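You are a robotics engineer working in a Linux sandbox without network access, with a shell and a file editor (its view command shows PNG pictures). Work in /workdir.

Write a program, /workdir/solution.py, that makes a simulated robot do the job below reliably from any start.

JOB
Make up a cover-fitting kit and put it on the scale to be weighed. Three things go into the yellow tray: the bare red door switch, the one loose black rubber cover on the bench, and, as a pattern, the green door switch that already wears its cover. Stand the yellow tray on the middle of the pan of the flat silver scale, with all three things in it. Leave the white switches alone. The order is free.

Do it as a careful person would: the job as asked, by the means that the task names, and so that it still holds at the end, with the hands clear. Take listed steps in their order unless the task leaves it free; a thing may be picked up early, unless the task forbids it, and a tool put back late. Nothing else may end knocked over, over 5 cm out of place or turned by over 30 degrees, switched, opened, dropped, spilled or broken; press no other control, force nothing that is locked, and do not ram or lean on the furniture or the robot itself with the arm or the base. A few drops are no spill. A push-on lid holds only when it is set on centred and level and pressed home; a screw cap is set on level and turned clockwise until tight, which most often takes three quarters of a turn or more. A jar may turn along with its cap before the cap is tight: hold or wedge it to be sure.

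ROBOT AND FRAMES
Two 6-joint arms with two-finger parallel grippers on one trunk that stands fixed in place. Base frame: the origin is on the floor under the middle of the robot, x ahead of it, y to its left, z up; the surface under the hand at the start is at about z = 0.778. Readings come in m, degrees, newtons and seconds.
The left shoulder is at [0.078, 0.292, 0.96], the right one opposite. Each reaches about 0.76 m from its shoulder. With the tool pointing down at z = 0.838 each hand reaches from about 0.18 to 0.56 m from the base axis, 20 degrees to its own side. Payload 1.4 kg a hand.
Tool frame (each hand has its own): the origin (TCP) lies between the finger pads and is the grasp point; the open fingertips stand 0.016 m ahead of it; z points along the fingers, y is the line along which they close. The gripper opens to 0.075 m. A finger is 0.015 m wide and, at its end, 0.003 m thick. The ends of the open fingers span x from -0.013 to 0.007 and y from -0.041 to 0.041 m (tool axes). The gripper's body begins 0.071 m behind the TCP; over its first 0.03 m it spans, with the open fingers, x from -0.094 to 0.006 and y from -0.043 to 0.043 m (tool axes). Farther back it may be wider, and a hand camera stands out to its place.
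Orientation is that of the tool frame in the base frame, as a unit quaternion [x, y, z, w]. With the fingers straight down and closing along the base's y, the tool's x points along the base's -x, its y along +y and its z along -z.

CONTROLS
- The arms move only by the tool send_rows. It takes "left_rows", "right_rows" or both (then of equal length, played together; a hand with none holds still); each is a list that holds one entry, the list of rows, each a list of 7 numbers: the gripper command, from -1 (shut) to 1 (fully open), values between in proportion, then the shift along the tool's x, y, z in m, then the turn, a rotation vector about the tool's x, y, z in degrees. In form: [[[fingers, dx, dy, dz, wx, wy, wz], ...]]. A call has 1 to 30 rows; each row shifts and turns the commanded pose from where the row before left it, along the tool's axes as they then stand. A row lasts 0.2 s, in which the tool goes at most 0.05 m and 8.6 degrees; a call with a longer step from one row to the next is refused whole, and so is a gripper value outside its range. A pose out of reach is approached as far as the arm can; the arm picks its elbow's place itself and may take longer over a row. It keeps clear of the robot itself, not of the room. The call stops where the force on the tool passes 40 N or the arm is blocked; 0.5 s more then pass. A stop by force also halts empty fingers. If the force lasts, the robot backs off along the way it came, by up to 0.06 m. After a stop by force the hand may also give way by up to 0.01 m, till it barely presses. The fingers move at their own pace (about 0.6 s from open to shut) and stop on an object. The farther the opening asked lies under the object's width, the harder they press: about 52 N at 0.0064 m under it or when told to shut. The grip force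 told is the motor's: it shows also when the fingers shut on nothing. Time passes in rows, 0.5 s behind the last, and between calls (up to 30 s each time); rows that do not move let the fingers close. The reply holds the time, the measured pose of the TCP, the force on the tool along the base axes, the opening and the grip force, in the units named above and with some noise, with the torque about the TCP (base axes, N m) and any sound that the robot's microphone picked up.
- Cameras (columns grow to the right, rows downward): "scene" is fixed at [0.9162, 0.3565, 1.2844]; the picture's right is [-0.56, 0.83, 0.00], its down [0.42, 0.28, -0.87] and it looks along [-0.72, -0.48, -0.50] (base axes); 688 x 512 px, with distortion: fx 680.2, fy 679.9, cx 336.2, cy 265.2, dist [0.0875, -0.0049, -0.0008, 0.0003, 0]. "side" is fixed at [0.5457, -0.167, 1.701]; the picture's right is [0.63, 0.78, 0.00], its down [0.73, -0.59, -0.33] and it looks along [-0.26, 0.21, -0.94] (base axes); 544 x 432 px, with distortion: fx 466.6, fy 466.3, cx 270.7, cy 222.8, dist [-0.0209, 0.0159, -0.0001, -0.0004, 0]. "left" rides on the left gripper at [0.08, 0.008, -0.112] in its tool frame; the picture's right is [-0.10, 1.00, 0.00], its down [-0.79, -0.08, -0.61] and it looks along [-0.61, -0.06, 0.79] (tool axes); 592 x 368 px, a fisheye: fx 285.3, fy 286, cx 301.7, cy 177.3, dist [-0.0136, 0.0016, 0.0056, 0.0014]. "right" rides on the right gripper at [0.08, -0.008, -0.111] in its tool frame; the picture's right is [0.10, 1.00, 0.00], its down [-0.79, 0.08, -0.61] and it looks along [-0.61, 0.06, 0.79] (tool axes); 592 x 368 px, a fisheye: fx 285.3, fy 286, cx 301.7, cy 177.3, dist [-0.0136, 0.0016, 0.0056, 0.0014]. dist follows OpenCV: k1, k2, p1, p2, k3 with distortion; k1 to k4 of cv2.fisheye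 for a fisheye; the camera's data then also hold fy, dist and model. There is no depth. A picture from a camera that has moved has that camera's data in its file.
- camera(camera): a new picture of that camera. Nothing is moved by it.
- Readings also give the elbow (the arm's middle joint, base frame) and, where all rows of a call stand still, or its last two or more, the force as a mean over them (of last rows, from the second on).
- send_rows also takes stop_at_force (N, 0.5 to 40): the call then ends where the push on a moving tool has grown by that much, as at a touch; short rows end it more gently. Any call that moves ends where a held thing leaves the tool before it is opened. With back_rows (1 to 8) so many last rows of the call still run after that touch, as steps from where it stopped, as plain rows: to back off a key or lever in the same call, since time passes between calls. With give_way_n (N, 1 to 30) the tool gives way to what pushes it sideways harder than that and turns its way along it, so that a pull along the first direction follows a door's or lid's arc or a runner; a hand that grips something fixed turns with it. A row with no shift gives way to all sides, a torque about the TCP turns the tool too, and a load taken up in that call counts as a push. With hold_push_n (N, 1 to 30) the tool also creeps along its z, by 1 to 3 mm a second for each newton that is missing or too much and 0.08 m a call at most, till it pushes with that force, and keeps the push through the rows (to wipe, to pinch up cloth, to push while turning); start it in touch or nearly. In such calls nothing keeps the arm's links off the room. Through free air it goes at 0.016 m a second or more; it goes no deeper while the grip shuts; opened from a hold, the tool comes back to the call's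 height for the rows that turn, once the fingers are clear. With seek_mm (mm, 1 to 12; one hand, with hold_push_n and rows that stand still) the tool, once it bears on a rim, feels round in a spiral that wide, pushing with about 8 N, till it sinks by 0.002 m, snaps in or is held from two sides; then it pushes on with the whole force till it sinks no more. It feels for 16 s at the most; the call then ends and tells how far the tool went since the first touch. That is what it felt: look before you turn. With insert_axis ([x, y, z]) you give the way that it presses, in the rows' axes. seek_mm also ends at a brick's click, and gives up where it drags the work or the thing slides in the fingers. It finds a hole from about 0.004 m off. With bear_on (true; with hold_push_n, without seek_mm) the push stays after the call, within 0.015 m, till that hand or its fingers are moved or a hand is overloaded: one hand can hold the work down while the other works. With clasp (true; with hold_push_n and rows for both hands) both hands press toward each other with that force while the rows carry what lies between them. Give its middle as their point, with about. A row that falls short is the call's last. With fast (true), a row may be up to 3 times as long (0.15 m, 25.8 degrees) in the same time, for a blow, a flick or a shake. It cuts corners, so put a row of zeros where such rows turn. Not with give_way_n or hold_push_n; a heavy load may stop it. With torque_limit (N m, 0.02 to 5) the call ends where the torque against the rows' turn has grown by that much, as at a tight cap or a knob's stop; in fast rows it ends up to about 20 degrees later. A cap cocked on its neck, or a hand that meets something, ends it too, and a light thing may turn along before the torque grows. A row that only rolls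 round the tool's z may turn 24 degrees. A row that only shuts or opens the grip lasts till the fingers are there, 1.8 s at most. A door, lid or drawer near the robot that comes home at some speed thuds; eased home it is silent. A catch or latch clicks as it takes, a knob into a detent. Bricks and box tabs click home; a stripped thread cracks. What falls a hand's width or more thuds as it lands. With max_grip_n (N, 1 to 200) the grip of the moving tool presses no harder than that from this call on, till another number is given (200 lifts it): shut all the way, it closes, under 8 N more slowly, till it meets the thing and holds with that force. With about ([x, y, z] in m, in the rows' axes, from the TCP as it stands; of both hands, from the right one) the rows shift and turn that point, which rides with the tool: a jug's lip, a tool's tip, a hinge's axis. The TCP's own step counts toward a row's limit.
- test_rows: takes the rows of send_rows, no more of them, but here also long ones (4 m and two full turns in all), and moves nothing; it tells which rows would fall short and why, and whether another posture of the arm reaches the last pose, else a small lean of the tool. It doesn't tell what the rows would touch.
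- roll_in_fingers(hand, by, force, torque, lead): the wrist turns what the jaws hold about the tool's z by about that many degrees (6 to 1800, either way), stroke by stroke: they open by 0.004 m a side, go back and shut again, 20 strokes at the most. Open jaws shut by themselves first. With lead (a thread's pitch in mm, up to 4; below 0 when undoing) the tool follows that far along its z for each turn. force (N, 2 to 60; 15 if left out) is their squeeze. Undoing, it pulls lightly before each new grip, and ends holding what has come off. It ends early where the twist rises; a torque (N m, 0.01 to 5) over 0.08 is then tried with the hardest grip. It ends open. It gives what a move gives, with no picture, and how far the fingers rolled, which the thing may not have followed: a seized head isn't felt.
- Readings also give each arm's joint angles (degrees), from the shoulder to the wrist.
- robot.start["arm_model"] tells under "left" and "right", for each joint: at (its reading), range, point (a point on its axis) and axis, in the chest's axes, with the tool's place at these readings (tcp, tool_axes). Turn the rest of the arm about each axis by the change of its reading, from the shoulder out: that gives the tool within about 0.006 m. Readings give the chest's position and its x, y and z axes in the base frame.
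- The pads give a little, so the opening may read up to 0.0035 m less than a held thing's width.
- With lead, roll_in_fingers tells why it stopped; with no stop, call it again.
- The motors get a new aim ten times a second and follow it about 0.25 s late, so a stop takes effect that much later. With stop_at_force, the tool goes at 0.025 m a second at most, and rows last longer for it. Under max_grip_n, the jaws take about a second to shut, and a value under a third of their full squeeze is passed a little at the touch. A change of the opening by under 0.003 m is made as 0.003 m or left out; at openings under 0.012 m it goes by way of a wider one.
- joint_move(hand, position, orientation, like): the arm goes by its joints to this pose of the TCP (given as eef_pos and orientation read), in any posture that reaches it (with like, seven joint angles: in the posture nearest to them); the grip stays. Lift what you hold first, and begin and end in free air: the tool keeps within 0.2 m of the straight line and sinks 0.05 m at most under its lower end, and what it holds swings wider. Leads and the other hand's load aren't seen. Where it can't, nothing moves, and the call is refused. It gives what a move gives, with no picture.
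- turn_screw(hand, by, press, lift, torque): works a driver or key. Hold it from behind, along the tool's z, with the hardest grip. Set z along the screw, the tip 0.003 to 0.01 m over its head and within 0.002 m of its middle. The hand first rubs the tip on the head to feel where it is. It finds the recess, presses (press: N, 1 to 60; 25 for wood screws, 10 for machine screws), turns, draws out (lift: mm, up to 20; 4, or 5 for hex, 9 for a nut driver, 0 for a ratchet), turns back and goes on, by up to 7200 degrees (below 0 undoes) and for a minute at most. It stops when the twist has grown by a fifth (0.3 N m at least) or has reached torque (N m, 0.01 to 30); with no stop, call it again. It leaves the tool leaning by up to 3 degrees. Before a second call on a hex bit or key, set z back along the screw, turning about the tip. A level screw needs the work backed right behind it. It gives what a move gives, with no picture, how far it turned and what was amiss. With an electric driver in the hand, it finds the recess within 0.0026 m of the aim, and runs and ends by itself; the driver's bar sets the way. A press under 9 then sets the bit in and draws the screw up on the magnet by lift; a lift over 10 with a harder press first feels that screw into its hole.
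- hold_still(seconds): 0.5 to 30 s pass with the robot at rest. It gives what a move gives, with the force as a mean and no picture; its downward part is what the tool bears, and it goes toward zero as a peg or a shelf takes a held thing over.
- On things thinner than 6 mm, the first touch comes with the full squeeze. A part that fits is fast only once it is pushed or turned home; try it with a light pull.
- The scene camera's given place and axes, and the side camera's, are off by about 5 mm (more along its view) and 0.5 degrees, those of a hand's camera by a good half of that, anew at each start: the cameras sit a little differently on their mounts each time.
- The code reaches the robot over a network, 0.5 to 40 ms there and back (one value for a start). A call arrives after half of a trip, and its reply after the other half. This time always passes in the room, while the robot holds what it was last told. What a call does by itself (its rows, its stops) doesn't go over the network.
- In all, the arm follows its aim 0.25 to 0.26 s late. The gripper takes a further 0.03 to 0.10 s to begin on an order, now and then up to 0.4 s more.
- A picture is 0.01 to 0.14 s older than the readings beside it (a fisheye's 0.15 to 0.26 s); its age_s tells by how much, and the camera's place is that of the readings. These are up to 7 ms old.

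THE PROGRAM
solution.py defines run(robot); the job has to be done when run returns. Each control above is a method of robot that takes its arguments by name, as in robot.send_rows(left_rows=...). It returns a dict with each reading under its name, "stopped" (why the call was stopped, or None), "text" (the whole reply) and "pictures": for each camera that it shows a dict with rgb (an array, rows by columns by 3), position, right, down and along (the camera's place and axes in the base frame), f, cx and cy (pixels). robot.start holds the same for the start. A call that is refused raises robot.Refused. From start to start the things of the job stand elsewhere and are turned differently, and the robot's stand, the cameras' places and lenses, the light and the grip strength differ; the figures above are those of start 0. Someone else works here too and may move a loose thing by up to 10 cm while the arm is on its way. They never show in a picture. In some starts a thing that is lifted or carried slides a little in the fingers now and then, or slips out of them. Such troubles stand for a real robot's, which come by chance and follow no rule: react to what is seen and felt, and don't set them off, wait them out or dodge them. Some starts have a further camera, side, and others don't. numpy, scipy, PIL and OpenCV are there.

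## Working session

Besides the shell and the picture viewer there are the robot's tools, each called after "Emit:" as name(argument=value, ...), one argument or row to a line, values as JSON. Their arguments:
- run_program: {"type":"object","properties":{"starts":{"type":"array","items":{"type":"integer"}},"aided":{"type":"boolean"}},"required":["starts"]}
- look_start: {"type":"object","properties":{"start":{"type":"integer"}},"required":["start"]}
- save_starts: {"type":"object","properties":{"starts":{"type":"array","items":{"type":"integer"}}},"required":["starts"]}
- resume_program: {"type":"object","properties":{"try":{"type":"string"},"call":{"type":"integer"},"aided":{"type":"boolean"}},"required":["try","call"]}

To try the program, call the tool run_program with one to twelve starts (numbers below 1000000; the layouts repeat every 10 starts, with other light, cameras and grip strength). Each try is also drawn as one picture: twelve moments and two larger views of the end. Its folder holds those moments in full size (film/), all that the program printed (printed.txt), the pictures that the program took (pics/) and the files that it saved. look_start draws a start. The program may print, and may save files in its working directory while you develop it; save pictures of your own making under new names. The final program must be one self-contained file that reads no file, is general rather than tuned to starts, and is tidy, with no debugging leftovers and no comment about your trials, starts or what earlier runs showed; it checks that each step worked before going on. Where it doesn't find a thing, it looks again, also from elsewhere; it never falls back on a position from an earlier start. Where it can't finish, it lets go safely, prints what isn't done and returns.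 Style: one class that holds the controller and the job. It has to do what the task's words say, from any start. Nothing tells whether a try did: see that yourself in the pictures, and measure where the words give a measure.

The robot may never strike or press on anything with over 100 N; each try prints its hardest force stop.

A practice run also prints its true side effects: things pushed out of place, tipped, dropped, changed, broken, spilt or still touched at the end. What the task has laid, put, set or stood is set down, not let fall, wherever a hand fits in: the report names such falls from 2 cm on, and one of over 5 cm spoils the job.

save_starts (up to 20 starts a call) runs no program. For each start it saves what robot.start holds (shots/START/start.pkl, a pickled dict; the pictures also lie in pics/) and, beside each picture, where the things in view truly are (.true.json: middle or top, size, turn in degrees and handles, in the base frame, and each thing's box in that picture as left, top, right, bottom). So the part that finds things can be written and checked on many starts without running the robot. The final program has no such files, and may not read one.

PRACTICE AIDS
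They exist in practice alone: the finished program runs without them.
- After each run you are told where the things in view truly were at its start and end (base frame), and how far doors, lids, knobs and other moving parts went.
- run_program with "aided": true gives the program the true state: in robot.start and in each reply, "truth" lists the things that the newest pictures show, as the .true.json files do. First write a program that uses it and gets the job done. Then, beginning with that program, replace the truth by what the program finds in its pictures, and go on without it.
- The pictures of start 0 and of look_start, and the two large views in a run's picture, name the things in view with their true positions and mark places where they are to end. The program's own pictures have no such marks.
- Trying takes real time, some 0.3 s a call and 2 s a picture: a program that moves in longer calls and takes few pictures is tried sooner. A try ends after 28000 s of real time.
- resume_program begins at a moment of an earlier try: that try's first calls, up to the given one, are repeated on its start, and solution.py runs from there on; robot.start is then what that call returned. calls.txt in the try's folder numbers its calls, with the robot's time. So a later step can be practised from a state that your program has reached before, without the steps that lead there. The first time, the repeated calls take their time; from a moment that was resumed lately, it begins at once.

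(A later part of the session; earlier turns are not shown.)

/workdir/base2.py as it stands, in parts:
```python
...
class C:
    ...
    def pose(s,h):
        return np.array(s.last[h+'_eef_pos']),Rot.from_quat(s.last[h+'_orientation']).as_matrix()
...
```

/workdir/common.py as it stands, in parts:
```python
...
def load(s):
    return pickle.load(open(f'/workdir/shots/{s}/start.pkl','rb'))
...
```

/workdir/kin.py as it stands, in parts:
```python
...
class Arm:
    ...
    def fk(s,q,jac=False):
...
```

Emit:
run_program(
  starts=[0,2,3,8],
  aided=true,
)

```text
start 0: the program ran to its end; ended at 160 s after 111 calls; force stops 0; side effects: none; picture: runs/003_start0/film.png
truly, at the start (base frame, m): red master switch middle [0.572, 0.046, 0.788], turned -90.0 degrees; yellow rework tray middle [0.457, 0.075, 0.802], turned -92.0 degrees; new rubber cover middle [0.268, 0.062, 0.786], turned 112.0 degrees; green master switch middle [0.341, 0.086, 0.789], turned -90.0 degrees; parts scale pan top [0.448, -0.14, 0.796], turned -90.0 degrees; parts scale tare button middle [0.344, -0.195, 0.797], slid to -0.0 (shut 0.0, open 0.002); cover's boot middle [0.273, 0.049, 0.796], slid to 0.0 (shut 0.0, open 0.004); rubber cover middle [0.324, 0.086, 0.789], turned -90.0 degrees; parts scale middle [0.43, -0.14, 0.787], turned -90.0 degrees; cover's boot middle [0.554, 0.165, 0.791], slid to 0.0 (shut 0.0, open 0.004); rubber cover middle [0.564, 0.151, 0.791], turned -90.0 degrees; covered door switch middle [0.581, 0.151, 0.791], turned -90.0 degrees; switch plunger middle [0.552, 0.06, 0.789], slid to 0.0 (shut 0.0, open 0.001); rubber cover middle [0.609, 0.143, 0.791], turned -90.0 degrees; covered door switch middle [0.626, 0.143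, 0.791], turned -90.0 degrees; bare door switch middle [0.554, 0.432, 0.798], turned -52.0 degrees
truly, at the end (base frame, m): red master switch middle [0.572, 0.046, 0.788], turned -90.0 degrees; yellow rework tray middle [0.447, 0.13, 0.8], turned -93.0 degrees; new rubber cover middle [0.268, 0.062, 0.786], turned 112.0 degrees; green master switch middle [0.341, 0.086, 0.789], turned -90.0 degrees; parts scale pan top [0.448, -0.14, 0.796], turned -90.0 degrees; parts scale tare button middle [0.344, -0.195, 0.797], slid to -0.0 (shut 0.0, open 0.002); cover's boot middle [0.314, 0.1, 0.789], slid to 0.0 (shut 0.0, open 0.004); rubber cover middle [0.324, 0.086, 0.789], turned -90.0 degrees; parts scale middle [0.43, -0.14, 0.787], turned -90.0 degrees; cover's boot middle [0.273, 0.049, 0.796], slid to 0.0 (shut 0.0, open 0.004); switch plunger middle [0.535, 0.437, 0.786], slid to 0.0001 (shut 0.0, open 0.008); bare door switch middle [0.554, 0.432, 0.798], turned -52.0 degrees; cover's boot middle [0.554, 0.165, 0.791], slid to 0.0 (shut 0.0, open 0.004); bare door switch middle [0.575, 0.449, 0.788], turned 169.0 degrees; switch plunger middle [0.599, 0.417, 0.81], slid to 0.0 (shut 0.0, open 0.008); switch plunger middle [0.585, 0.427, 0.789], slid to 0.0 (shut 0.0, open 0.008)
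truly, parts that move: parts scale tare button slides from 0 (shut) to 2 (open) mm: -0 at the start, -0 to -0 on the way, -0 at the end; cover's boot slides from 0 (shut) to 4 (open) mm: 0 at the start, 0 to 0 on the way, 0 at the end; switch plunger slides from 0 (shut) to 1 (open) mm: 0 at the start, 0 to 0 on the way, 0 at the end; start button slides from 0 (shut) to 4 (open) mm: -0 at the start, -0 to -0 on the way, -0 at the end; tester's air valve turns from 0 (shut) to 90 (open) degrees: 90 at the start, 90 to 90 on the way, 90 at the end; tester's power switch turns from 0 (shut) to 90 (open) degrees: 90 at the start, 90 to 90 on the way, 90 at the end; switch plunger slides from 0 (shut) to 8 (open) mm: 0.1 at the start, 0 to 0.1 on the way, 0 at the end
r mm [-1.2 -0.8  5. ] deg [ 1.4  0.1 -0.7] F [-2.0, -2.8, -2.3] open 0.0751 0.0 None
right t 107.8 cmd [ 0.4655 -0.0661  0.9181] err mm [-0.1  0.8  1.3] deg [-0.8 -0.5  0.1] F [-6.1, -0.7, -1.4] open 0.0751 0.2 None
right t 110.8 cmd [0.3255 0.0623 0.951 ] err mm [-0.2 -2.1 -7.1] deg [-0.1  0.9  0.6] F [-1.0, -1.0, -2.4] open 0.0751 0.0 None
right t 113.4 cmd [ 0.3428 -0.037   0.9854] err mm [1.3 3.6 4.6] deg [ 0.5 -0.6 -0.5] F [2.0, 3.6, 1.9] open 0.0751 0.0 None
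right t 116.0 cmd [0.4009 0.0637 0.9345] err mm [-2.1 -4.6  2.8] deg [-0.3 -0.3  0.5] F [-7.6, -6.0, -3.5] open 0.0751 0.0 None
right t 118.0 cmd [0.404  0.0581 0.8941] err mm [0.9 0.3 1.7] deg [0.4 0.4 0. ] F [-5.4, -4.2, -1.7] open 0.0751 0.0 None
right t 121.1 cmd [ 0.341  -0.1374  0.9283] err mm [ 2.4  1.5 -1.8] deg [-0.6 -0.3 -0.6] F [2.5, 1.3, -0.2] open 0.0751 0.1 None
right t 123.8 cmd [ 0.2647 -0.0902  1.0005] err mm [-5.3 -1.5 -4.4] deg [0.1 0.9 0.4] F [0.3, -0.3, -1.7] open 0.0751 0.0 None
right t 127.4 cmd [ 0.3899 -0.0573  0.9028] err mm [-1.9 -2.9  4.9] deg [-0.6 -0.3 -0.3] F [-3.3, -3.5, -0.1] open 0.0751 0.1 None
right t 131.8 cmd [0.3108 0.0059 0.9226] err mm [4.2 1.6 2.2] deg [ 1.2 -0.2  0.5] F [-1.9, -4.1, -0.5] open 0.0751 0.0 None
right t 134.0 cmd [ 0.4551 -0.0389  0.8918] err mm [ 0.1 -1.7  4.2] deg [-0.9 -0.8 -0.6] F [-3.1, -2.3, -0.1] open 0.0751 0.0 None
right t 137.8 cmd [0.3383 0.047  0.9513] err mm [-0.8  2.6 -2. ] deg [0.7 0.8 0. ] F [-0.7, -0.7, -0.7] open 0.0751 0.0 None
right t 140.2 cmd [ 0.4436 -0.0659  0.9473] err mm [ 0.5 -1.6 -3.7] deg [-0.7  0.2 -0.3] F [-2.2, -0.6, -1.3] open 0.0751 0.0 None
right t 143.8 cmd [ 0.3575 -0.0454  0.8951] err mm [-0.4 -0.3  3.6] deg [ 0.8 -0.6  1.1] F [-1.2, -2.3, -1.0] open 0.0751 0.1 None
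right t 147.4 cmd [ 0.4851 -0.1013  0.8961] err mm [ 0.8 -0.9  3.3] deg [-0.9 -0.4 -0.7] F [-5.4, -0.8, -1.2] open 0.0751 0.0 None
right t 151.0 cmd [0.2862 0.0477 0.9382] err mm [-1.4 -3.4  0. ] deg [0.9 0.6 0.5] F [-1.8, -4.1, -0.7] open 0.0751 0.1 None
right t 153.2 cmd [ 0.4239 -0.0355  0.8776] err mm [1.1 0.6 3.7] deg [-0.1 -0.8 -0.8] F [-6.9, -4.7, -0.9] open 0.0751 0.0 None
right t 155.6 cmd [0.3002 0.1118 0.9027] err mm [-2.6  0.   0.6] deg [0.2 1.1 0.6] F [1.5, -0.6, 0.7] open 0.0751 0.1 None
right t 158.0 cmd [ 0.3  -0.1   0.98] err mm [ 2.1  1.5 -2.6] deg [-0.8 -0.8 -0.3] F [3.6, 2.6, 1.7] open 0.0751 0.1 None
right t 160.3 cmd [ 0.25 -0.33  1.  ] err mm [ 2.8 -2.7 -0.5] deg [-0.2  0.2  0.1] F [2.3, 0.7, 1.7] open 0.0751 0.1 None

start 2: the program ran to its end; ended at 159 s after 111 calls; force stops 0; side effects: none; picture: runs/003_start2/film.png
truly, at the start (base frame, m): red master switch middle [0.622, 0.046, 0.788], turned -90.0 degrees; yellow rework tray middle [0.49, 0.06, 0.8], turned -90.0 degrees; new rubber cover middle [0.336, 0.07, 0.786], turned -104.0 degrees; green master switch middle [0.391, 0.086, 0.789], turned -90.0 degrees; parts scale pan top [0.498, -0.14, 0.796], turned -90.0 degrees; cover's boot middle [0.339, 0.083, 0.796], slid to 0.0 (shut 0.0, open 0.004); rubber cover middle [0.374, 0.086, 0.789], turned -90.0 degrees; parts scale tare button middle [0.394, -0.195, 0.797], slid to -0.0 (shut 0.0, open 0.002); parts scale middle [0.48, -0.14, 0.787], turned -90.0 degrees; switch plunger middle [0.602, 0.06, 0.789], slid to 0.0 (shut 0.0, open 0.001); rubber cover middle [0.614, 0.151, 0.791], turned -90.0 degrees; covered door switch middle [0.631, 0.151, 0.791], turned -90.0 degrees
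truly, at the end (base frame, m): red master switch middle [0.622, 0.046, 0.788], turned -90.0 degrees; yellow rework tray middle [0.476, 0.086, 0.8], turned -90.0 degrees; new rubber cover middle [0.336, 0.07, 0.786], turned -104.0 degrees; green master switch middle [0.391, 0.086, 0.789], turned -90.0 degrees; parts scale pan top [0.498, -0.14, 0.796], turned -90.0 degrees; parts scale tare button middle [0.394, -0.195, 0.797], slid to -0.0 (shut 0.0, open 0.002); cover's boot middle [0.364, 0.1, 0.789], slid to 0.0 (shut 0.0, open 0.004); cover's boot middle [0.339, 0.083, 0.796], slid to 0.0 (shut 0.0, open 0.004); rubber cover middle [0.374, 0.086, 0.789], turned -90.0 degrees; parts scale middle [0.48, -0.14, 0.787], turned -90.0 degrees; bare door switch middle [0.605, 0.431, 0.798], turned -52.0 degrees; cover's boot middle [0.604, 0.165, 0.791], slid to 0.0 (shut 0.0, open 0.004); bare door switch middle [0.625, 0.448, 0.788], turned 169.0 degrees; switch plunger middle [0.635, 0.426, 0.789], slid to 0.0 (shut 0.0, open 0.008); switch plunger middle [0.649, 0.417, 0.81], slid to 0.0 (shut 0.0, open 0.008); switch plunger middle [0.649, 0.381, 0.797], slid to 0.0 (shut 0.0, open 0.008)
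truly, parts that move: cover's boot slides from 0 (shut) to 4 (open) mm: 0 at the start, 0 to 0 on the way, 0 at the end; parts scale tare button slides from 0 (shut) to 2 (open) mm: -0 at the start, -0 to -0 on the way, -0 at the end; switch plunger slides from 0 (shut) to 1 (open) mm: 0 at the start, 0 to 0 on the way, 0 at the end; count reset button slides from 0 (shut) to 4 (open) mm: -0 at the start, -0 to -0 on the way, -0 at the end; tester's power switch turns from 0 (shut) to 90 (open) degrees: 90 at the start, 90 to 90 on the way, 90 at the end; tester's air valve turns from 0 (shut) to 90 (open) degrees: 90 at the start, 90 to 90 on the way, 90 at the end; switch plunger slides from 0 (shut) to 8 (open) mm: 0 at the start, 0 to 0 on the way, 0 at the end
[ 1.6  0.1 -1.1] deg [0.6 0.1 0.7] F [0.0, -1.6, -0.6] open 0.0749 0.1 None
right t 108.3 cmd [ 0.4881 -0.0539  0.8898] err mm [-0.6 -2.1  2.7] deg [-0.4 -0.9 -0.5] F [-6.3, -2.3, -1.4] open 0.0749 0.2 None
right t 112.1 cmd [0.3713 0.032  0.9493] err mm [-0.1 -0.4 -6.6] deg [-0.3  1.7 -0.1] F [4.5, 5.4, 1.6] open 0.0749 0.0 None
right t 114.5 cmd [ 0.4766 -0.0809  0.9453] err mm [ 1.7  0.7 11. ] deg [ 0.6 -1.6 -0.1] F [-4.0, -1.4, -1.1] open 0.0749 0.1 None
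right t 118.1 cmd [ 0.3905 -0.0604  0.8931] err mm [-1.6 -0.6 -2.6] deg [0.1 0.5 0.7] F [-1.6, -2.5, -0.9] open 0.0749 0.2 None
right t 120.2 cmd [0.3192 0.0327 0.9362] err mm [-0.1  1.3 -7.4] deg [-0.8  0.8 -0.1] F [0.2, 0.4, -1.3] open 0.0749 0.0 None
right t 122.4 cmd [ 0.4569 -0.0505  0.8756] err mm [ 2.4 -0.4  9. ] deg [ 0.8 -1.7 -0.4] F [-5.2, -4.5, -1.5] open 0.0749 0.1 None
right t 124.8 cmd [0.3332 0.0968 0.9007] err mm [-1.7 -0.7  2.7] deg [0.4 1.1 0.6] F [-1.2, -3.3, 0.5] open 0.0749 0.0 None
right t 127.5 cmd [ 0.4325 -0.0281  0.9098] err mm [-0.7 -0.6 -6.4] deg [-1.4  0.4 -0.2] F [3.3, 2.7, 0.1] open 0.0749 0.1 None
right t 130.7 cmd [0.4512 0.0276 0.912 ] err mm [1.1 0.6 9.9] deg [ 1.6 -0.7 -0.8] F [-5.8, -5.3, -2.7] open 0.0749 0.1 None
right t 133.5 cmd [0.3319 0.101  0.9234] err mm [-0.6 -3.3 -9. ] deg [-1.7  0.7  0.7] F [6.5, 7.2, 0.5] open 0.0749 0.0 None
right t 137.9 cmd [ 0.4806 -0.0468  0.8977] err mm [-1.   2.5  7.8] deg [ 0.7 -0.9 -0.3] F [-6.7, -3.3, -2.0] open 0.0749 0.0 None
right t 142.7 cmd [0.4084 0.0045 0.9185] err mm [ 0.6 -2.4 -8.3] deg [-0.2  1.2  0.5] F [5.3, 3.1, 0.7] open 0.0749 0.1 None
right t 145.9 cmd [ 0.3584 -0.0527  1.0038] err mm [ 0.  -0.3  1.6] deg [-0.6 -0.3 -0.8] F [1.9, 2.0, 2.3] open 0.0749 0.1 None
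right t 147.9 cmd [ 0.4763 -0.0304  0.9245] err mm [-2.5  5.7  6.6] deg [ 1.3 -1.   1.2] F [-6.1, -2.9, -1.1] open 0.0749 0.0 None
right t 150.9 cmd [ 0.46   -0.0443  0.9097] err mm [ 0.2 -2.7 -0.6] deg [-0.4  0.1 -0.8] F [-5.2, -0.6, -1.1] open 0.0749 0.0 None
right t 152.7 cmd [ 0.3848 -0.069   0.9498] err mm [ 1.  -1.1 -5.1] deg [-0.2  1.4  0.5] F [4.8, 2.6, 1.7] open 0.0749 0.0 None
right t 154.4 cmd [ 0.4364 -0.0652  0.9454] err mm [-0.3  0.3  6.1] deg [ 0.7 -1.2 -0.9] F [-4.8, -4.1, -2.1] open 0.0749 0.0 None
right t 156.7 cmd [ 0.3  -0.1   0.98] err mm [ 1.2  1.1 -3.2] deg [-1.1  0.5  0.9] F [2.7, 2.1, 1.3] open 0.0749 0.1 None
right t 159.1 cmd [ 0.25 -0.33  1.  ] err mm [ 0.  -2.1 -0.1] deg [-0.5 -0.2 -0.2] F [2.3, -0.1, 1.7] open 0.0749 0.1 None

start 3: the program ran to its end; ended at 161 s after 111 calls; force stops 0; side effects: none; picture: runs/003_start3/film.png
truly, at the start (base frame, m): red master switch middle [0.572, 0.046, 0.788], turned -90.0 degrees; yellow rework tray middle [0.46, 0.078, 0.802], turned 93.0 degrees; new rubber cover middle [0.261, 0.019, 0.786], turned 100.0 degrees; green master switch middle [0.341, 0.086, 0.789], turned -90.0 degrees; parts scale pan top [0.448, -0.14, 0.796], turned -90.0 degrees; cover's boot middle [0.314, 0.1, 0.789], slid to 0.0 (shut 0.0, open 0.004); rubber cover middle [0.324, 0.086, 0.789], turned -90.0 degrees; cover's boot middle [0.263, 0.005, 0.796], slid to 0.0 (shut 0.0, open 0.004); parts scale tare button middle [0.344, -0.195, 0.797], slid to -0.0 (shut 0.0, open 0.002); parts scale middle [0.43, -0.14, 0.787], turned -90.0 degrees; switch plunger middle [0.552, 0.06, 0.789], slid to 0.0 (shut 0.0, open 0.001); rubber cover middle [0.564, 0.151, 0.791], turned -90.0 degrees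; covered door switch middle [0.581, 0.151, 0.791], turned -90.0 degrees; cover's boot middle [0.599, 0.157, 0.791], slid to 0.0 (shut 0.0, open 0.004); rubber cover middle [0.609, 0.143, 0.791], turned -90.0 degrees; covered door switch middle [0.626, 0.143, 0.791], turned -90.0 degrees
truly, at the end (base frame, m): red master switch middle [0.572, 0.046, 0.788], turned -90.0 degrees; yellow rework tray middle [0.46, 0.078, 0.802], turned 93.0 degrees; new rubber cover middle [0.261, 0.019, 0.786], turned 100.0 degrees; green master switch middle [0.341, 0.086, 0.789], turned -90.0 degrees; parts scale pan top [0.448, -0.14, 0.796], turned -90.0 degrees; parts scale tare button middle [0.344, -0.195, 0.797], slid to -0.0 (shut 0.0, open 0.002); cover's boot middle [0.314, 0.1, 0.789], slid to 0.0 (shut 0.0, open 0.004); rubber cover middle [0.324, 0.086, 0.789], turned -90.0 degrees; parts scale middle [0.43, -0.14, 0.787], turned -90.0 degrees; switch plunger middle [0.535, 0.437, 0.786], slid to 0.0001 (shut 0.0, open 0.008); bare door switch middle [0.555, 0.431, 0.798], turned -52.0 degrees; cover's boot middle [0.263, 0.005, 0.796], slid to 0.0 (shut 0.0, open 0.004); cover's boot middle [0.554, 0.165, 0.791], slid to 0.0 (shut 0.0, open 0.004); bare door switch middle [0.575, 0.448, 0.788], turned 169.0 degrees; switch plunger middle [0.599, 0.417, 0.81], slid to 0.0 (shut 0.0, open 0.008); switch plunger middle [0.585, 0.426, 0.789], slid to 0.0 (shut 0.0, open 0.008)
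truly, parts that move: cover's boot slides from 0 (shut) to 4 (open) mm: 0 at the start, 0 to 0 on the way, 0 at the end; parts scale tare button slides from 0 (shut) to 2 (open) mm: -0 at the start, -0 to -0 on the way, -0 at the end; switch plunger slides from 0 (shut) to 1 (open) mm: 0 at the start, 0 to 0 on the way, 0 at the end; tester's air valve turns from 0 (shut) to 90 (open) degrees: 90 at the start, 90 to 90 on the way, 90 at the end; start button slides from 0 (shut) to 4 (open) mm: -0 at the start, -0 to -0 on the way, -0 at the end; tester's power switch turns from 0 (shut) to 90 (open) degrees: 90 at the start, 90 to 90 on the way, 90 at the end; count reset button slides from 0 (shut) to 4 (open) mm: -0 at the start, -0 to -0 on the way, -0 at the end; switch plunger slides from 0 (shut) to 8 (open) mm: 0.1 at the start, 0 to 0.1 on the way, 0 at the end
.1 -0.5  0.8] deg [-0.9 -0.3  0.1] F [-7.6, -1.4, -1.5] open 0.0751 0.0 None
right t 108.9 cmd [0.3285 0.0653 0.951 ] err mm [ 0.8 -3.6 -6.5] deg [-0.1  0.7  0.3] F [-0.6, -1.1, -2.4] open 0.0751 0.0 None
right t 111.5 cmd [ 0.3458 -0.034   0.9854] err mm [0.7 8.1 3.1] deg [ 0.4 -0.3  0. ] F [2.2, 3.2, 1.3] open 0.0751 0.1 None
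right t 114.0 cmd [0.4039 0.0667 0.9345] err mm [-1.5 -6.1  5.4] deg [-0.3 -0.5  0.2] F [-4.1, -1.9, -1.2] open 0.0751 0.1 None
right t 116.0 cmd [0.407  0.0611 0.8941] err mm [ 0.9  0.4 -0.2] deg [ 0.5  0.4 -0.1] F [-1.9, -1.8, -0.6] open 0.0751 0.1 None
right t 119.2 cmd [ 0.344  -0.1344  0.9283] err mm [ 1.7  4.9 -3.7] deg [-0.6 -0.1 -0.3] F [-1.5, 1.9, -0.8] open 0.0751 0.1 None
right t 122.0 cmd [ 0.2677 -0.0872  1.0005] err mm [-1.7 -5.6 -4.8] deg [-0.   0.5  0.1] F [0.9, 0.2, -2.4] open 0.0751 0.1 None
right t 125.6 cmd [ 0.3929 -0.0543  0.9028] err mm [-4.3 -0.4  8.7] deg [-0.1  0.  -0.1] F [-3.9, -1.3, -0.4] open 0.0751 0.1 None
right t 129.9 cmd [0.3138 0.0089 0.9226] err mm [4.3 0.  0.1] deg [ 0.4 -0.4  0.2] F [-0.7, -4.0, -0.9] open 0.0751 0.1 None
right t 132.1 cmd [ 0.4581 -0.0359  0.8918] err mm [-2.7  0.8  3.7] deg [-0.2 -0.1 -0.4] F [-5.4, -1.9, -0.4] open 0.0751 0.0 None
right t 135.9 cmd [0.3413 0.05   0.9513] err mm [ 2.   0.  -2.8] deg [0.5 0.3 0.1] F [-0.9, -2.6, -0.3] open 0.0751 0.1 None
right t 138.4 cmd [ 0.4466 -0.0629  0.9473] err mm [-1.3  0.3 -4.5] deg [-0.9  0.1 -0.4] F [-2.2, -0.9, -2.0] open 0.0751 0.1 None
right t 141.9 cmd [ 0.3605 -0.0424  0.8951] err mm [ 2.  -1.8  4.8] deg [ 0.8 -0.1  0.7] F [-1.4, -4.2, -0.6] open 0.0751 0.1 None
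right t 145.6 cmd [ 0.4881 -0.0983  0.8961] err mm [-2.2  0.4  3.2] deg [-0.6 -0.4 -0.1] F [-7.8, -1.1, -1.1] open 0.0751 0.1 None
right t 149.2 cmd [0.2892 0.0507 0.9382] err mm [-0.2 -0.4  0.8] deg [0.8 0.4 0.2] F [-1.6, -5.1, -1.6] open 0.0751 0.1 None
right t 151.3 cmd [ 0.4269 -0.0325  0.8776] err mm [ 1.6 -0.7  1.4] deg [-0.3 -0.7 -0.4] F [-4.5, -3.9, -0.6] open 0.0751 0.2 None
right t 153.7 cmd [0.3032 0.1148 0.9027] err mm [ 0.1  2.1 -1.3] deg [0.5 0.6 0.3] F [-2.2, -7.2, -1.7] open 0.0751 0.1 None
right t 156.5 cmd [ 0.4025 -0.0101  0.9118] err mm [-0.4 -3.5 -3.6] deg [-1.6  0.2  0.1] F [3.6, 3.5, 0.3] open 0.0751 0.1 None
right t 158.6 cmd [ 0.3  -0.1   0.98] err mm [ 1.1 -0.1 -0.8] deg [ 0.8  0.1 -0.8] F [6.1, 4.5, 1.0] open 0.0751 0.0 None
right t 161.0 cmd [ 0.25 -0.33  1.  ] err mm [3.4 1.7 1.4] deg [ 0.  -0.3  0.6] F [3.3, 0.7, 1.3] open 0.0751 0.1 None

start 8: the program ran to its end; ended at 157 s after 111 calls; force stops 0; side effects: none; picture: runs/003_start8/film.png
truly, at the start (base frame, m): red master switch middle [0.572, 0.046, 0.788], turned -90.0 degrees; yellow rework tray middle [0.44, 0.06, 0.8], turned -90.0 degrees; new rubber cover middle [0.281, 0.106, 0.786], turned 62.0 degrees; green master switch middle [0.341, 0.086, 0.789], turned -90.0 degrees; parts scale pan top [0.448, -0.14, 0.796], turned -90.0 degrees; cover's boot middle [0.275, 0.094, 0.796], slid to 0.0 (shut 0.0, open 0.004); rubber cover middle [0.324, 0.086, 0.789], turned -90.0 degrees; parts scale tare button middle [0.344, -0.195, 0.797], slid to -0.0 (shut 0.0, open 0.002); parts scale middle [0.43, -0.14, 0.787], turned -90.0 degrees; rubber cover middle [0.564, 0.151, 0.791], turned -90.0 degrees; switch plunger middle [0.552, 0.06, 0.789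], slid to 0.0 (shut 0.0, open 0.001); covered door switch middle [0.581, 0.151, 0.791], turned -90.0 degrees; rubber cover middle [0.609, 0.143, 0.791], turned -90.0 degrees; covered door switch middle [0.626, 0.143, 0.791], turned -90.0 degrees; bare door switch middle [0.599, 0.358, 0.788], turned -33.0 degrees; bare door switch middle [0.555, 0.431, 0.798], turned -52.0 degrees
truly, at the end (base frame, m): red master switch middle [0.572, 0.046, 0.788], turned -90.0 degrees; yellow rework tray middle [0.43, 0.11, 0.8], turned -89.0 degrees; new rubber cover middle [0.281, 0.106, 0.786], turned 62.0 degrees; green master switch middle [0.341, 0.086, 0.789], turned -90.0 degrees; parts scale pan top [0.448, -0.14, 0.796], turned -90.0 degrees; parts scale tare button middle [0.344, -0.195, 0.797], slid to -0.0 (shut 0.0, open 0.002); cover's boot middle [0.275, 0.094, 0.796], slid to 0.0 (shut 0.0, open 0.004); cover's boot middle [0.314, 0.1, 0.789], slid to 0.0 (shut 0.0, open 0.004); rubber cover middle [0.324, 0.086, 0.789], turned -90.0 degrees; parts scale middle [0.43, -0.14, 0.787], turned -90.0 degrees; bare door switch middle [0.555, 0.431, 0.798], turned -52.0 degrees; cover's boot middle [0.554, 0.165, 0.791], slid to 0.0 (shut 0.0, open 0.004); switch plunger middle [0.599, 0.417, 0.81], slid to 0.0 (shut 0.0, open 0.008); bare door switch middle [0.575, 0.448, 0.788], turned 169.0 degrees; bare door switch middle [0.599, 0.358, 0.788], turned -33.0 degrees; bare door switch middle [0.598, 0.399, 0.805], turned -63.0 degrees
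truly, parts that move: cover's boot slides from 0 (shut) to 4 (open) mm: 0 at the start, 0 to 0 on the way, 0 at the end; parts scale tare button slides from 0 (shut) to 2 (open) mm: -0 at the start, -0 to -0 on the way, -0 at the end; switch plunger slides from 0 (shut) to 1 (open) mm: 0 at the start, 0 to 0 on the way, 0 at the end; start button slides from 0 (shut) to 4 (open) mm: -0 at the start, -0 to -0 on the way, -0 at the end; tester's power switch turns from 0 (shut) to 90 (open) degrees: 90 at the start, 90 to 90 on the way, 90 at the end; tester's air valve turns from 0 (shut) to 90 (open) degrees: 90 at the start, 90 to 90 on the way, 90 at the end; count reset button slides from 0 (shut) to 4 (open) mm: -0 at the start, -0 to -0 on the way, -0 at the end; switch plunger slides from 0 (shut) to 8 (open) mm: 0.1 at the start, 0 to 0.1 on the way, 0 at the end
rr mm [ 0.3 -0.4 -5.9] deg [-1.3  0.2  0.9] F [2.9, 3.2, 1.3] open 0.0749 0.1 None
right t 106.4 cmd [ 0.3194 -0.0299  0.9553] err mm [-0.1 -2.9  2.3] deg [ 0.9 -0.  -0.7] F [-2.2, -3.1, -0.9] open 0.0749 0.1 None
right t 110.2 cmd [ 0.3581 -0.0736  0.9687] err mm [ 2.3  2.7 -2.5] deg [-1.  -0.2  0.8] F [3.6, 3.5, 1.1] open 0.0749 0.1 None
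right t 112.0 cmd [ 0.3592 -0.0559  1.0016] err mm [-2.2 -1.   3.8] deg [ 0.9  0.  -0.9] F [-2.1, -3.2, -3.2] open 0.0749 0.0 None
right t 116.0 cmd [ 0.4485 -0.0811  0.9161] err mm [0.1 0.3 1.8] deg [-0.8 -0.5  0.1] F [-6.8, -1.6, -1.6] open 0.0749 0.0 None
right t 118.2 cmd [0.3568 0.0657 0.8908] err mm [0.7 0.1 2. ] deg [1.  0.4 0.5] F [-3.8, -5.5, -1.7] open 0.0749 0.0 None
right t 121.1 cmd [0.3085 0.0473 0.949 ] err mm [-0.1  0.4 -6.2] deg [-1.3  0.5  0. ] F [2.9, 2.7, 1.1] open 0.0749 0.0 None
right t 123.1 cmd [0.4283 0.0056 0.8907] err mm [-1.8  3.4  7.1] deg [ 1.2 -0.7 -0. ] F [1.3, 1.6, 0.4] open 0.0749 0.1 None
right t 125.9 cmd [ 0.3258 -0.052   0.9834] err mm [ 3.3 -2.5 -3.4] deg [-0.8  0.3 -0.9] F [3.3, 2.5, 1.3] open 0.0749 0.0 None
right t 128.5 cmd [0.3839 0.0487 0.9325] err mm [-3.5  0.7  2.3] deg [-0.1 -0.8  1.1] F [-4.5, -3.6, -0.7] open 0.0749 0.0 None
right t 130.5 cmd [0.387  0.0431 0.8921] err mm [0.7 0.2 2.7] deg [ 0.9  0.5 -0.2] F [-3.9, -3.5, -1.2] open 0.0749 0.0 None
right t 134.7 cmd [ 0.4515 -0.0057  0.9093] err mm [-1.9  0.2 -1.8] deg [-0.9  0.1 -0.2] F [-8.6, -4.6, -2.3] open 0.0749 0.0 None
right t 137.1 cmd [ 0.324  -0.1524  0.9263] err mm [ 1.7  0.9 -2.1] deg [0.2 0.4 0.5] F [2.2, 1.8, 0.4] open 0.0749 0.1 None
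right t 139.4 cmd [ 0.4461 -0.0491  0.927 ] err mm [ 1.3 -4.6  3.9] deg [ 0.5 -0.4 -0.8] F [1.3, 1.2, 1.5] open 0.0749 0.1 None
right t 141.4 cmd [0.4538 0.0567 0.9153] err mm [ -1.9  -0.7 -12.3] deg [-1.1  1.1  0.5] F [5.7, 5.4, 0.6] open 0.0749 0.0 None
right t 144.4 cmd [ 0.2477 -0.1052  0.9985] err mm [0.9 6.  4. ] deg [ 1.3 -0.7  0.2] F [1.8, 0.8, 1.4] open 0.0749 0.1 None
right t 148.0 cmd [ 0.3729 -0.0723  0.9008] err mm [-5.8 -6.4 -1.5] deg [-1.1  0.3 -0.4] F [-2.7, -2.1, 0.3] open 0.0749 0.1 None
right t 152.4 cmd [ 0.2938 -0.0091  0.9206] err mm [ 3.  -1.1  1. ] deg [ 0.8 -0.3  0.3] F [-1.3, -3.4, -1.0] open 0.0749 0.0 None
right t 154.8 cmd [ 0.3  -0.1   0.98] err mm [-0.8  1.3  0.1] deg [-0.3 -0.5 -0.2] F [-5.7, -2.8, -3.6] open 0.0749 0.2 None
right t 157.2 cmd [ 0.25 -0.33  1.  ] err mm [ 4.9  0.3 -0.2] deg [-0.3 -0.1  0. ] F [0.8, -0.2, 1.6] open 0.0749 0.0 None
```

```bash
cd /workdir; cat > cal.py <<'E'
from common import *
from kin import Arm
import sys,time
def rays_cam(p,uv):
    x=(uv[:,0]-p['cx'])/p['f'];y=(uv[:,1]-p['cy'])/p['fy'];k=p['dist']
    rd=np.hypot(x,y);th=rd.copy()
    for _ in range(6):
        t2=th*th;th=rd/(1+t2*(k[0]+t2*(k[1]+t2*(k[2]+t2*k[3]))))
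    s=np.sin(th)/np.maximum(rd,1e-9)
    return np.c_[x*s,y*s,np.cos(th)]
def yellow_contour(rgb):
    f=cv2.GaussianBlur(rgb.astype(np.float32),(0,0),0.7)
    R,G,B=f[...,0],f[...,1],f[...,2]
    sat=((R+G)/2-B)/((R+G)/2+8)
    m=((sat>0.45)&(R>G*0.98)&(G>0.55*R)&(R>45)).astype(np.uint8)
    n,l,st,_=cv2.connectedComponentsWithStats(m)
    if n<2: return np.zeros((0,2))
    i=1+np.argmax(st[1:,4]);m=(l==i).astype(np.uint8)
    if st[i,4]<1500: return np.zeros((0,2))
    c=max(cv2.findContours(m,cv2.RETR_EXTERNAL,cv2.CHAIN_APPROX_NONE)[0],key=len)[:,0].astype(np.float32)
    ms=cv2.GaussianBlur(m.astype(np.float32),(0,0),2)
    g=np.stack([cv2.Sobel(ms,cv2.CV_32F,1,0),cv2.Sobel(ms,cv2.CV_32F,0,1)],-1)[c[:,1].astype(int),c[:,0].astype(int)]
    nrm=-g/(np.linalg.norm(g,axis=1)[:,None]+1e-9)
    s=np.arange(-4,4.01,0.25);P=(c[:,None]+nrm[:,None]*s[None,:,None]).astype(np.float32)
    col=cv2.remap(f,P[...,0],P[...,1],cv2.INTER_LINEAR)
    Y=(col[...,0]+col[...,1])/2-col[...,2]
    out=col[:,-1]
    H,W=m.shape
    ok=(out.max(1)>75)&(c[:,0]>4)&(c[:,1]>4)&(c[:,0]<W-5)&(c[:,1]<H-5)
    yi,yo=Y[:,4:10].mean(1),Y[:,-4:].mean(1)
    ok&=yi-yo>25
    t=np.clip((Y-yo[:,None])/(yi-yo+1e-6)[:,None],0,1)[:,6:-4]
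    e=s[6]+t.sum(1)*0.25-0.125
    return (c+nrm*e[:,None])[ok][::4]
def sdf(P,a,b,r):
    q=np.abs(P)-np.stack([a-r,b-r],-1)
    return np.linalg.norm(np.maximum(q,0),axis=-1)+np.minimum(q.max(-1),0)-r
def tray_res(c,d,pose,z0,shape):
    a,b,r,tap,h=shape
    t=np.linspace(0,1,9)
    lam=(z0+h*t[None]-c[2])/np.minimum(d[:,2:3],-0.05)
    P=c[:2]+d[:,None,:2]*lam[...,None]-pose[:2]
    cs,sn=np.cos(pose[2]),np.sin(pose[2])
    P=P@np.array([[cs,-sn],[sn,cs]])
    s=sdf(P,a-tap*(1-t),b-tap*(1-t),r+0*t)/lam
    return s.min(1)*285
sift=cv2.SIFT_create(contrastThreshold=0.02)
def feats(rgb):
    g=cv2.cvtColor(rgb,cv2.COLOR_RGB2GRAY)
    k,d=sift.detectAndCompute(g,None)
    return np.array([x.pt for x in k])-0.25,d
def prep(run,h):
    D=pickle.load(open(f'runs/{run}/log.pkl','rb'));st=D['start']
    arm=Arm(st['arm_model'][h],np.array(st['chest position']))
    V=[]
    for l in D['log']:
        if l['cam']!=h or l['tag']!='cal': continue
        p=l['pic'];q=np.radians(np.array(l['last'][h+'_joint angles'])[[0,1,3,4,5,6]])
        uv,de=feats(p['rgb'])
        Rt=Rot.from_quat(l['last'][h+'_orientation']).as_matrix();pt=np.array(l['last'][h+'_eef_pos'])
        tr=[t for t in l['truth'] if t['name']=='yellow rework tray']
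        V.append(dict(p=p,q=q,uv=uv,de=de,ray=rays_cam(p,uv),R=np.array([p['right'],p['down'],p['along']]).T,c=np.array(p['position']),Rt=Rt,pt=pt,tray=tr[0] if tr else None,yc=rays_cam(p,yellow_contour(p['rgb'])),truth=l['truth']))
    M=[];bf=cv2.BFMatcher()
    for i in range(len(V)):
        for j in range(i):
            a,b=V[i],V[j]
            m=[x for x,y in bf.knnMatch(a['de'],b['de'],k=2) if x.distance<0.7*y.distance]
            I=np.array([[x.queryIdx,x.trainIdx] for x in m],int).reshape(-1,2)
            I=I[np.linalg.norm(a['uv'][I[:,0]]-b['uv'][I[:,1]],axis=1)>4]
            if len(I)>=8: M.append((i,j,a['ray'][I[:,0]],b['ray'][I[:,1]]))
    return arm,V,M
if __name__=='__main__':
    for s in (0,2,3,8):
        for h in('left','right'):
            arm,V,M=prep(f'003_start{s}',h)
            pickle.dump((arm,V,M),open(f'v/prep{s}{h}.pkl','wb'))
            print(s,h,len(M),np.median([len(m[2]) for m in M]),[ (i,v['tray']['centre']) for i,v in enumerate(V) if v['tray'] and (i==0 or V[i-1]['tray'] and V[i-1]['tray']['centre']!=v['tray']['centre'])])
            e=[(arm.fk(v['q'])[0]-v['pt'])*1e3 for v in V];print(' fk err',np.abs(e).max(0), np.max([Rot.from_matrix(arm.fk(v['q'])[1]@v['Rt'].T).magnitude() for v in V])*57.3)
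E
time python3 cal.py
```

```text
0 left 324 31.0 [(0, [0.457, 0.075, 0.802]), (15, [0.447, 0.13, 0.8])]
 fk err [0.577 0.734 0.719] 0.17889252481116058
0 right 325 42.0 [(0, [0.447, 0.13, 0.8])]
 fk err [0.532 0.496 0.482] 0.20968828922321314
2 left 325 40.0 [(0, [0.49, 0.06, 0.8]), (8, [0.476, 0.086, 0.8])]
 fk err [0.586 0.595 0.526] 0.23545235240715096
2 right 325 38.0 [(0, [0.476, 0.086, 0.8])]
 fk err [0.521 0.564 0.56 ] 0.19076500850108918
3 left 325 40.0 [(0, [0.46, 0.078, 0.802])]
 fk err [0.59  0.533 0.513] 0.20229374239657935
3 right 325 47.0 [(0, [0.46, 0.078, 0.802])]
 fk err [0.68  0.584 0.427] 0.17396315666216
8 left 320 25.0 [(0, [0.44, 0.06, 0.8])]
 fk err [0.649 0.498 0.628] 0.18433723161869603
8 right 325 45.0 [(0, [0.44, 0.06, 0.8]), (5, [0.43, 0.11, 0.8])]
 fk err [0.558 0.628 0.494] 0.17017796410505232
real	0m23.680s
user	0m41.132s
sys	0m1.208s
```

```bash
cd /workdir; cat > cal2.py <<'E'
from cal import *
from scipy.sparse import lil_matrix
def epi(Ra,ca,Rb,cb,ra,rb):
    a=ra@Ra.T;b=rb@Rb.T;t=ca-cb;t=t/np.linalg.norm(t)
    na=np.cross(t,a);nb=np.cross(t,b)
    return (na*b).sum(1)/np.sqrt((na**2).sum(1)+(nb**2).sum(1)+1e-6)*285
def tp(v): 
    t=v['tray'];return np.array([t['centre'][0],t['centre'][1],np.radians(t['yaw'])]),t['centre'][2]-0.0225
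def poses_model(arm,V,x):
    out=[]
    for v in V:
        p0,R0,J,P=arm.fk(v['q'],True)
        p1,R1=arm.fk(v['q']+x[:6])
        dR=R1@R0.T
        out.append((dR@v['R']@Rot.from_rotvec(x[6:9]).as_matrix(),p1+dR@(v['c']-p0)+R1@x[9:12]))
    return out
def resid(V,M,PS,shape):
    r=[epi(*PS[i],*PS[j],a,b) for i,j,a,b in M]
    r2=[tray_res(c,v['yc']@R.T,*tp(v),shape) for v,(R,c) in zip(V,PS) if v['tray']]
    return np.concatenate(r),np.concatenate(r2)
def rho(r,c): return np.sign(r)*c*np.sqrt(np.log1p((r/c)**2))
if __name__=='__main__':
  for s in map(int,sys.argv[1:]):
    for h in('left','right'):
        arm,V,M=pickle.load(open(f'v/prep{s}{h}.pkl','rb'))
        M=[m for m in M if len(m[2])>25][::2]
        sh0=np.array([.085,.06,.012,.0,.045])
        x=np.zeros(17)
        for c in(8,3,1):
            def f(x):
                a,b=resid(V,M,poses_model(arm,V,x),sh0+x[12:])
                return np.r_[rho(a,c),rho(b,c),x[:6]/0.08,x[6:9]/0.005,x[9:12]/0.003,x[12:]/0.005]
            x=least_squares(f,x,x_scale=0.01,max_nfev=12).x
        a,b=resid(V,M,poses_model(arm,V,x),sh0+x[12:])
        print(s,h,'off',np.degrees(x[:6]).round(2),'mount',np.degrees(x[6:9]).round(2),(x[9:12]*1e3).round(1),'shape',((sh0+x[12:])*1e3).round(1),'med',np.median(np.abs(a)).round(2),np.median(np.abs(b)).round(2))
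        # free joints per view
        n=len(V);shape=sh0+x[12:]
        def PSf(y): return [poses_model(arm,[v],np.r_[x[:6]+y[6*i:6*i+6],x[6:12]])[0] for i,v in enumerate(V)]
        rows=[(len(m[2]),(m[0],m[1])) for m in M]+[(len(v['yc']),(i,)) for i,v in enumerate(V) if v['tray']]
        y=np.zeros(6*n)
        for it in range(12):
            PS=PSf(y);c=3 if it<4 else 0.7
            H=np.eye(6*n)/0.03**2;g=y/0.03**2
            PD=[[poses_model(arm,[v],np.r_[x[:6]+y[6*i:6*i+6]+1e-5*np.eye(6)[k],x[6:12]])[0] for k in range(6)] for i,v in enumerate(V)]
            for i,j,a,b in M:
                r=epi(*PS[i],*PS[j],a,b);J=np.array([epi(*PD[i][k],*PS[j],a,b)-r for k in range(6)]+[epi(*PS[i],*PD[j][k],a,b)-r for k in range(6)]).T/1e-5
                w=1/(1+(r/c)**2);ix=np.r_[6*i:6*i+6,6*j:6*j+6];H[np.ix_(ix,ix)]+=J.T@(J*w[:,None]);g[ix]+=J.T@(w*r)
            for i,v in enumerate(V):
                if not v['tray'] or not len(v['yc']): continue
                F=lambda R,cc:tray_res(cc,v['yc']@R.T,*tp(v),shape)
                r=F(*PS[i]);J=np.array([F(*PD[i][k])-r for k in range(6)]).T/1e-5
                w=1/(1+(r/c)**2);ix=np.r_[6*i:6*i+6];H[np.ix_(ix,ix)]+=J.T@(J*w[:,None]);g[ix]+=J.T@(w*r)
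            y-=np.linalg.solve(H,g)
        a,b=resid(V,M,PSf(y),shape)
        print('  free med',np.median(np.abs(a)).round(2),np.median(np.abs(b)).round(2),'std',np.degrees(y.reshape(-1,6)).std(0).round(2))
        pickle.dump((x,y.reshape(-1,6),PSf(y)),open(f'v/fit{s}{h}.pkl','wb'))
E
time python3 cal2.py 0 2 3 8
```

```text
0 left off [-0.56  0.35  0.3  -0.55 -0.47  1.96] mount [-0.44  0.01  0.05] [-1.5 -1.1 -0.8] shape [85.2 60.  10.4  3.2 43.5] med 0.93 0.86
  free med 0.43 0.33 std [0.28 0.27 0.52 0.42 0.26 0.28]
0 right off [-0.18  0.82 -0.29 -0.82 -0.99 -0.55] mount [-0.04  0.25  0.07] [-2.8  2.   5.4] shape [83.4 58.1 -0.5  2.9 42.5] med 0.69 0.96
  free med 0.36 0.48 std [0.19 0.32 0.6  0.44 0.14 0.12]
2 left off [ 0.54  0.13  0.32  0.24  0.46 -7.24] mount [0.   0.36 0.12] [ 4.8 -3.9  2.5] shape [85.7 59.6  8.9  0.6 41.2] med 0.84 0.87
  free med 0.43 0.31 std [0.15 0.65 1.08 0.69 0.18 0.22]
2 right off [-1.1  -0.28  0.48  2.8   0.65 -1.07] mount [ 0.2  -0.2  -0.36] [1.2 2.8 2.8] shape [88.1 60.8 12.3  1.7 42.7] med 1.01 1.5
  free med 0.47 0.41 std [0.59 1.2  1.81 1.17 0.52 0.53]
3 left off [ 0.19  0.78  0.07 -1.57 -0.55 -0.39] mount [-0.99  0.15  0.36] [ 3.  -0.8 -1.1] shape [85.1 59.9 11.3  2.1 40.3] med 1.18 0.65
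  free med 0.47 0.21 std [0.36 0.37 0.64 0.57 0.52 0.33]
3 right off [-0.02  1.06 -0.82 -0.96 -1.73 -4.42] mount [-0.    0.19 -0.16] [-2.4  3.5  1.3] shape [84.5 59.7 10.4  2.8 41.4] med 0.84 0.86
  free med 0.37 0.26 std [0.24 0.5  0.85 0.58 0.28 0.18]
8 left off [-1.77 -1.9   1.27  3.24 -0.57  0.82] mount [ 0.34 -0.07 -0.24] [-1.8  2.2  4.4] shape [ 86.9  59.4 -10.5   0.5  51.2] med 2.16 3.33
  free med 0.45 0.56 std [0.86 0.86 1.41 1.12 1.13 0.92]
8 right off [ 0.42  1.2  -0.65 -1.14  0.44  3.19] mount [-0.25  0.02  0.08] [ 1.1 -1.2 -4.9] shape [84.9 59.6 11.5  3.1 39.2] med 1.11 1.2
  free med 0.37 0.41 std [0.33 0.28 0.65 0.5  0.35 0.25]
real	1m3.474s
user	1m28.399s
sys	0m0.136s
```

```bash
cd /workdir; cat > cal3.py <<'E'
from cal2 import *
def gn(arm,V,M,sig_view,basis=None,sig_b=None,its=(10,10,5,5,3,3,2,1,1,1,.7,.7,.7,.7),fixshape=None):
    n=len(V);nb=0 if basis is None else basis[0].shape[1]
    N=6+6+5+nb+6*n;sh0=np.array([.085,.06,.011,.003,.045])
    sig=np.r_[[.03,.03,.03,.08,.08,.08],[.005]*3,[.003]*3,[.003 if fixshape is None else 1e-5]*5,sig_b if nb else [],np.tile(sig_view,n)]
    if fixshape is not None: sh0=np.array(fixshape)
    x=np.zeros(N);o=17+nb
    A=[]
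    for i in range(n):
        a=np.zeros((12,N));a[:12,:12]=np.eye(12);a[:6,o+6*i:o+6*i+6]=np.eye(6)
        if nb:a[:6,17:o]=basis[i]
        A.append(a)
    def dpose(P,k):
        e=np.eye(3)[k%3]*1e-5
        return (Rot.from_rotvec(e).as_matrix()@P[0],P[1]) if k<3 else (P[0],P[1]+e)
    for c in its:
        PS=[poses_model(arm,[v],a@x)[0] for v,a in zip(V,A)]
        G=[]
        for v,a,P in zip(V,A,PS):
            g=[]
            for k in range(12):
                Q=poses_model(arm,[v],a@x+1e-5*np.eye(12)[k])[0];g.append(np.r_[Rot.from_matrix(Q[0]@P[0].T).as_rotvec(),Q[1]-P[1]]/1e-5)
            G.append(np.array(g).T@a)
        PD=[[dpose(P,k) for k in range(6)] for P in PS]
        H=np.diag(1/sig**2);g=x/sig**2;ra=[];rb=[];shape=sh0+x[12:17]
        for i,j,a,b in M:
            r=epi(*PS[i],*PS[j],a,b);J=np.array([epi(*PD[i][k],*PS[j],a,b)-r for k in range(6)]+[epi(*PS[i],*PD[j][k],a,b)-r for k in range(6)]).T/1e-5
            w=0.3/(1+(r/c)**2)**2;B=np.vstack([G[i],G[j]]);H+=B.T@(J.T@(J*w[:,None]))@B;g+=B.T@(J.T@(w*r));ra.append(r)
        for i,v in enumerate(V):
            if not v['tray'] or not len(v['yc']): continue
            F=lambda R,cc,s=shape:tray_res(cc,v['yc']@R.T,*tp(v),s)
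            r=F(*PS[i]);J=np.array([F(*PD[i][k])-r for k in range(6)]+[F(*PS[i],shape+1e-5*np.eye(5)[k])-r for k in range(5)]).T/1e-5
            w=0.5/(1+(r/c)**2);B=np.vstack([G[i],np.eye(N)[12:17]]);H+=B.T@(J.T@(J*w[:,None]))@B;g+=B.T@(J.T@(w*r));rb.append(r)
        x-=np.linalg.solve(H,g)
    dq=np.array([(a@x)[:6] for a in A])
    return x,dq,PS,np.median(np.abs(np.concatenate(ra))),np.median(np.abs(np.concatenate(rb))),shape
if __name__=='__main__':
  for s in map(int,sys.argv[1:]):
    for h in('left','right'):
        arm,V,M=pickle.load(open(f'v/prep{s}{h}.pkl','rb'))
        M=[m for m in M if len(m[2])>20]
        x,dq,PS,a,b,shape=gn(arm,V,M,[.01,.01,.01,.02,.02,.02])
        print(s,h,'dq',np.degrees(dq.mean(0)).round(2),'std',np.degrees(dq.std(0)).round(2),'mount',np.degrees(x[6:9]).round(2),(x[9:12]*1e3).round(1),'shape',(shape*1e3).round(1),'med',a.round(2),b.round(2))
        pickle.dump((x,dq,PS),open(f'v/fit{s}{h}.pkl','wb'))
E
export OMP_NUM_THREADS=1; (python3 cal3.py 0 2 > v/o1 & python3 cal3.py 3 8 > v/o2; wait); cat v/o1 v/o2; python3 -c "
import matplotlib" 
```

```text
0 left dq [-0.29  0.57  0.2  -0.54 -0.12  2.12] std [0.18 0.09 0.16 0.15 0.14 0.15] mount [-0.02  0.04  0.06] [-3.3 -1.8 -1.5] shape [85.6 60.3 11.5  2.8 42. ] med 0.52 0.31
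0 right dq [-0.06 -0.44  1.47 -1.94 -0.74 -0.66] std [0.22 0.18 0.27 0.25 0.13 0.21] mount [0.04 0.06 0.01] [-0.5  1.4  5.1] shape [85.3 60.  10.3  2.5 40.9] med 0.39 0.37
2 left dq [ 0.6   0.89 -0.11  0.32  0.77 -6.8 ] std [0.22 0.22 0.25 0.27 0.13 0.24] mount [0.09 0.15 0.22] [ 0.3 -3.2  3.6] shape [84.7 59.7 11.5  2.5 40.7] med 0.42 0.25
2 right dq [-0.71  2.15 -1.51  3.14  1.33 -1.71] std [0.31 0.34 0.68 0.4  0.22 0.36] mount [ 0.14  0.03 -0.05] [-4.2  2.9 -0.9] shape [85.2 60.6 11.4  2.1 41.7] med 0.5 0.31
3 left dq [ 0.4  -0.06  0.34 -1.53  0.   -0.21] std [0.16 0.13 0.19 0.23 0.16 0.17] mount [-0.16  0.04  0.06] [ 1.9 -1.2  1. ] shape [85.4 60.3 11.9  2.2 40.2] med 0.59 0.21
3 right dq [-0.2   0.21  0.07 -1.28 -2.   -4.61] std [0.14 0.13 0.35 0.28 0.22 0.11] mount [ 0.1   0.02 -0.12] [-1.8  4.4  2.1] shape [85.2 59.8 11.5  2.  40.7] med 0.43 0.27
8 left dq [-2.1   3.5  -3.16  5.14 -0.76 -0.16] std [0.49 0.39 0.54 0.46 0.32 0.44] mount [0.18 0.2  0.14] [-7.8 -0.5  1.6] shape [86.7 60.9 11.2  2.  41.4] med 0.74 0.23
8 right dq [ 0.64 -0.66  0.8  -1.72  0.9   3.07] std [0.26 0.18 0.33 0.33 0.16 0.26] mount [-0.16  0.02  0.05] [ 3.9 -1.3  0.2] shape [84.7 59.7 11.2  2.4 40.2] med 0.38 0.31Traceback (most recent call last):
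  File "<string>", line 2, in <module>
    import matplotlib
ModuleNotFoundError: No module named 'matplotlib'
```

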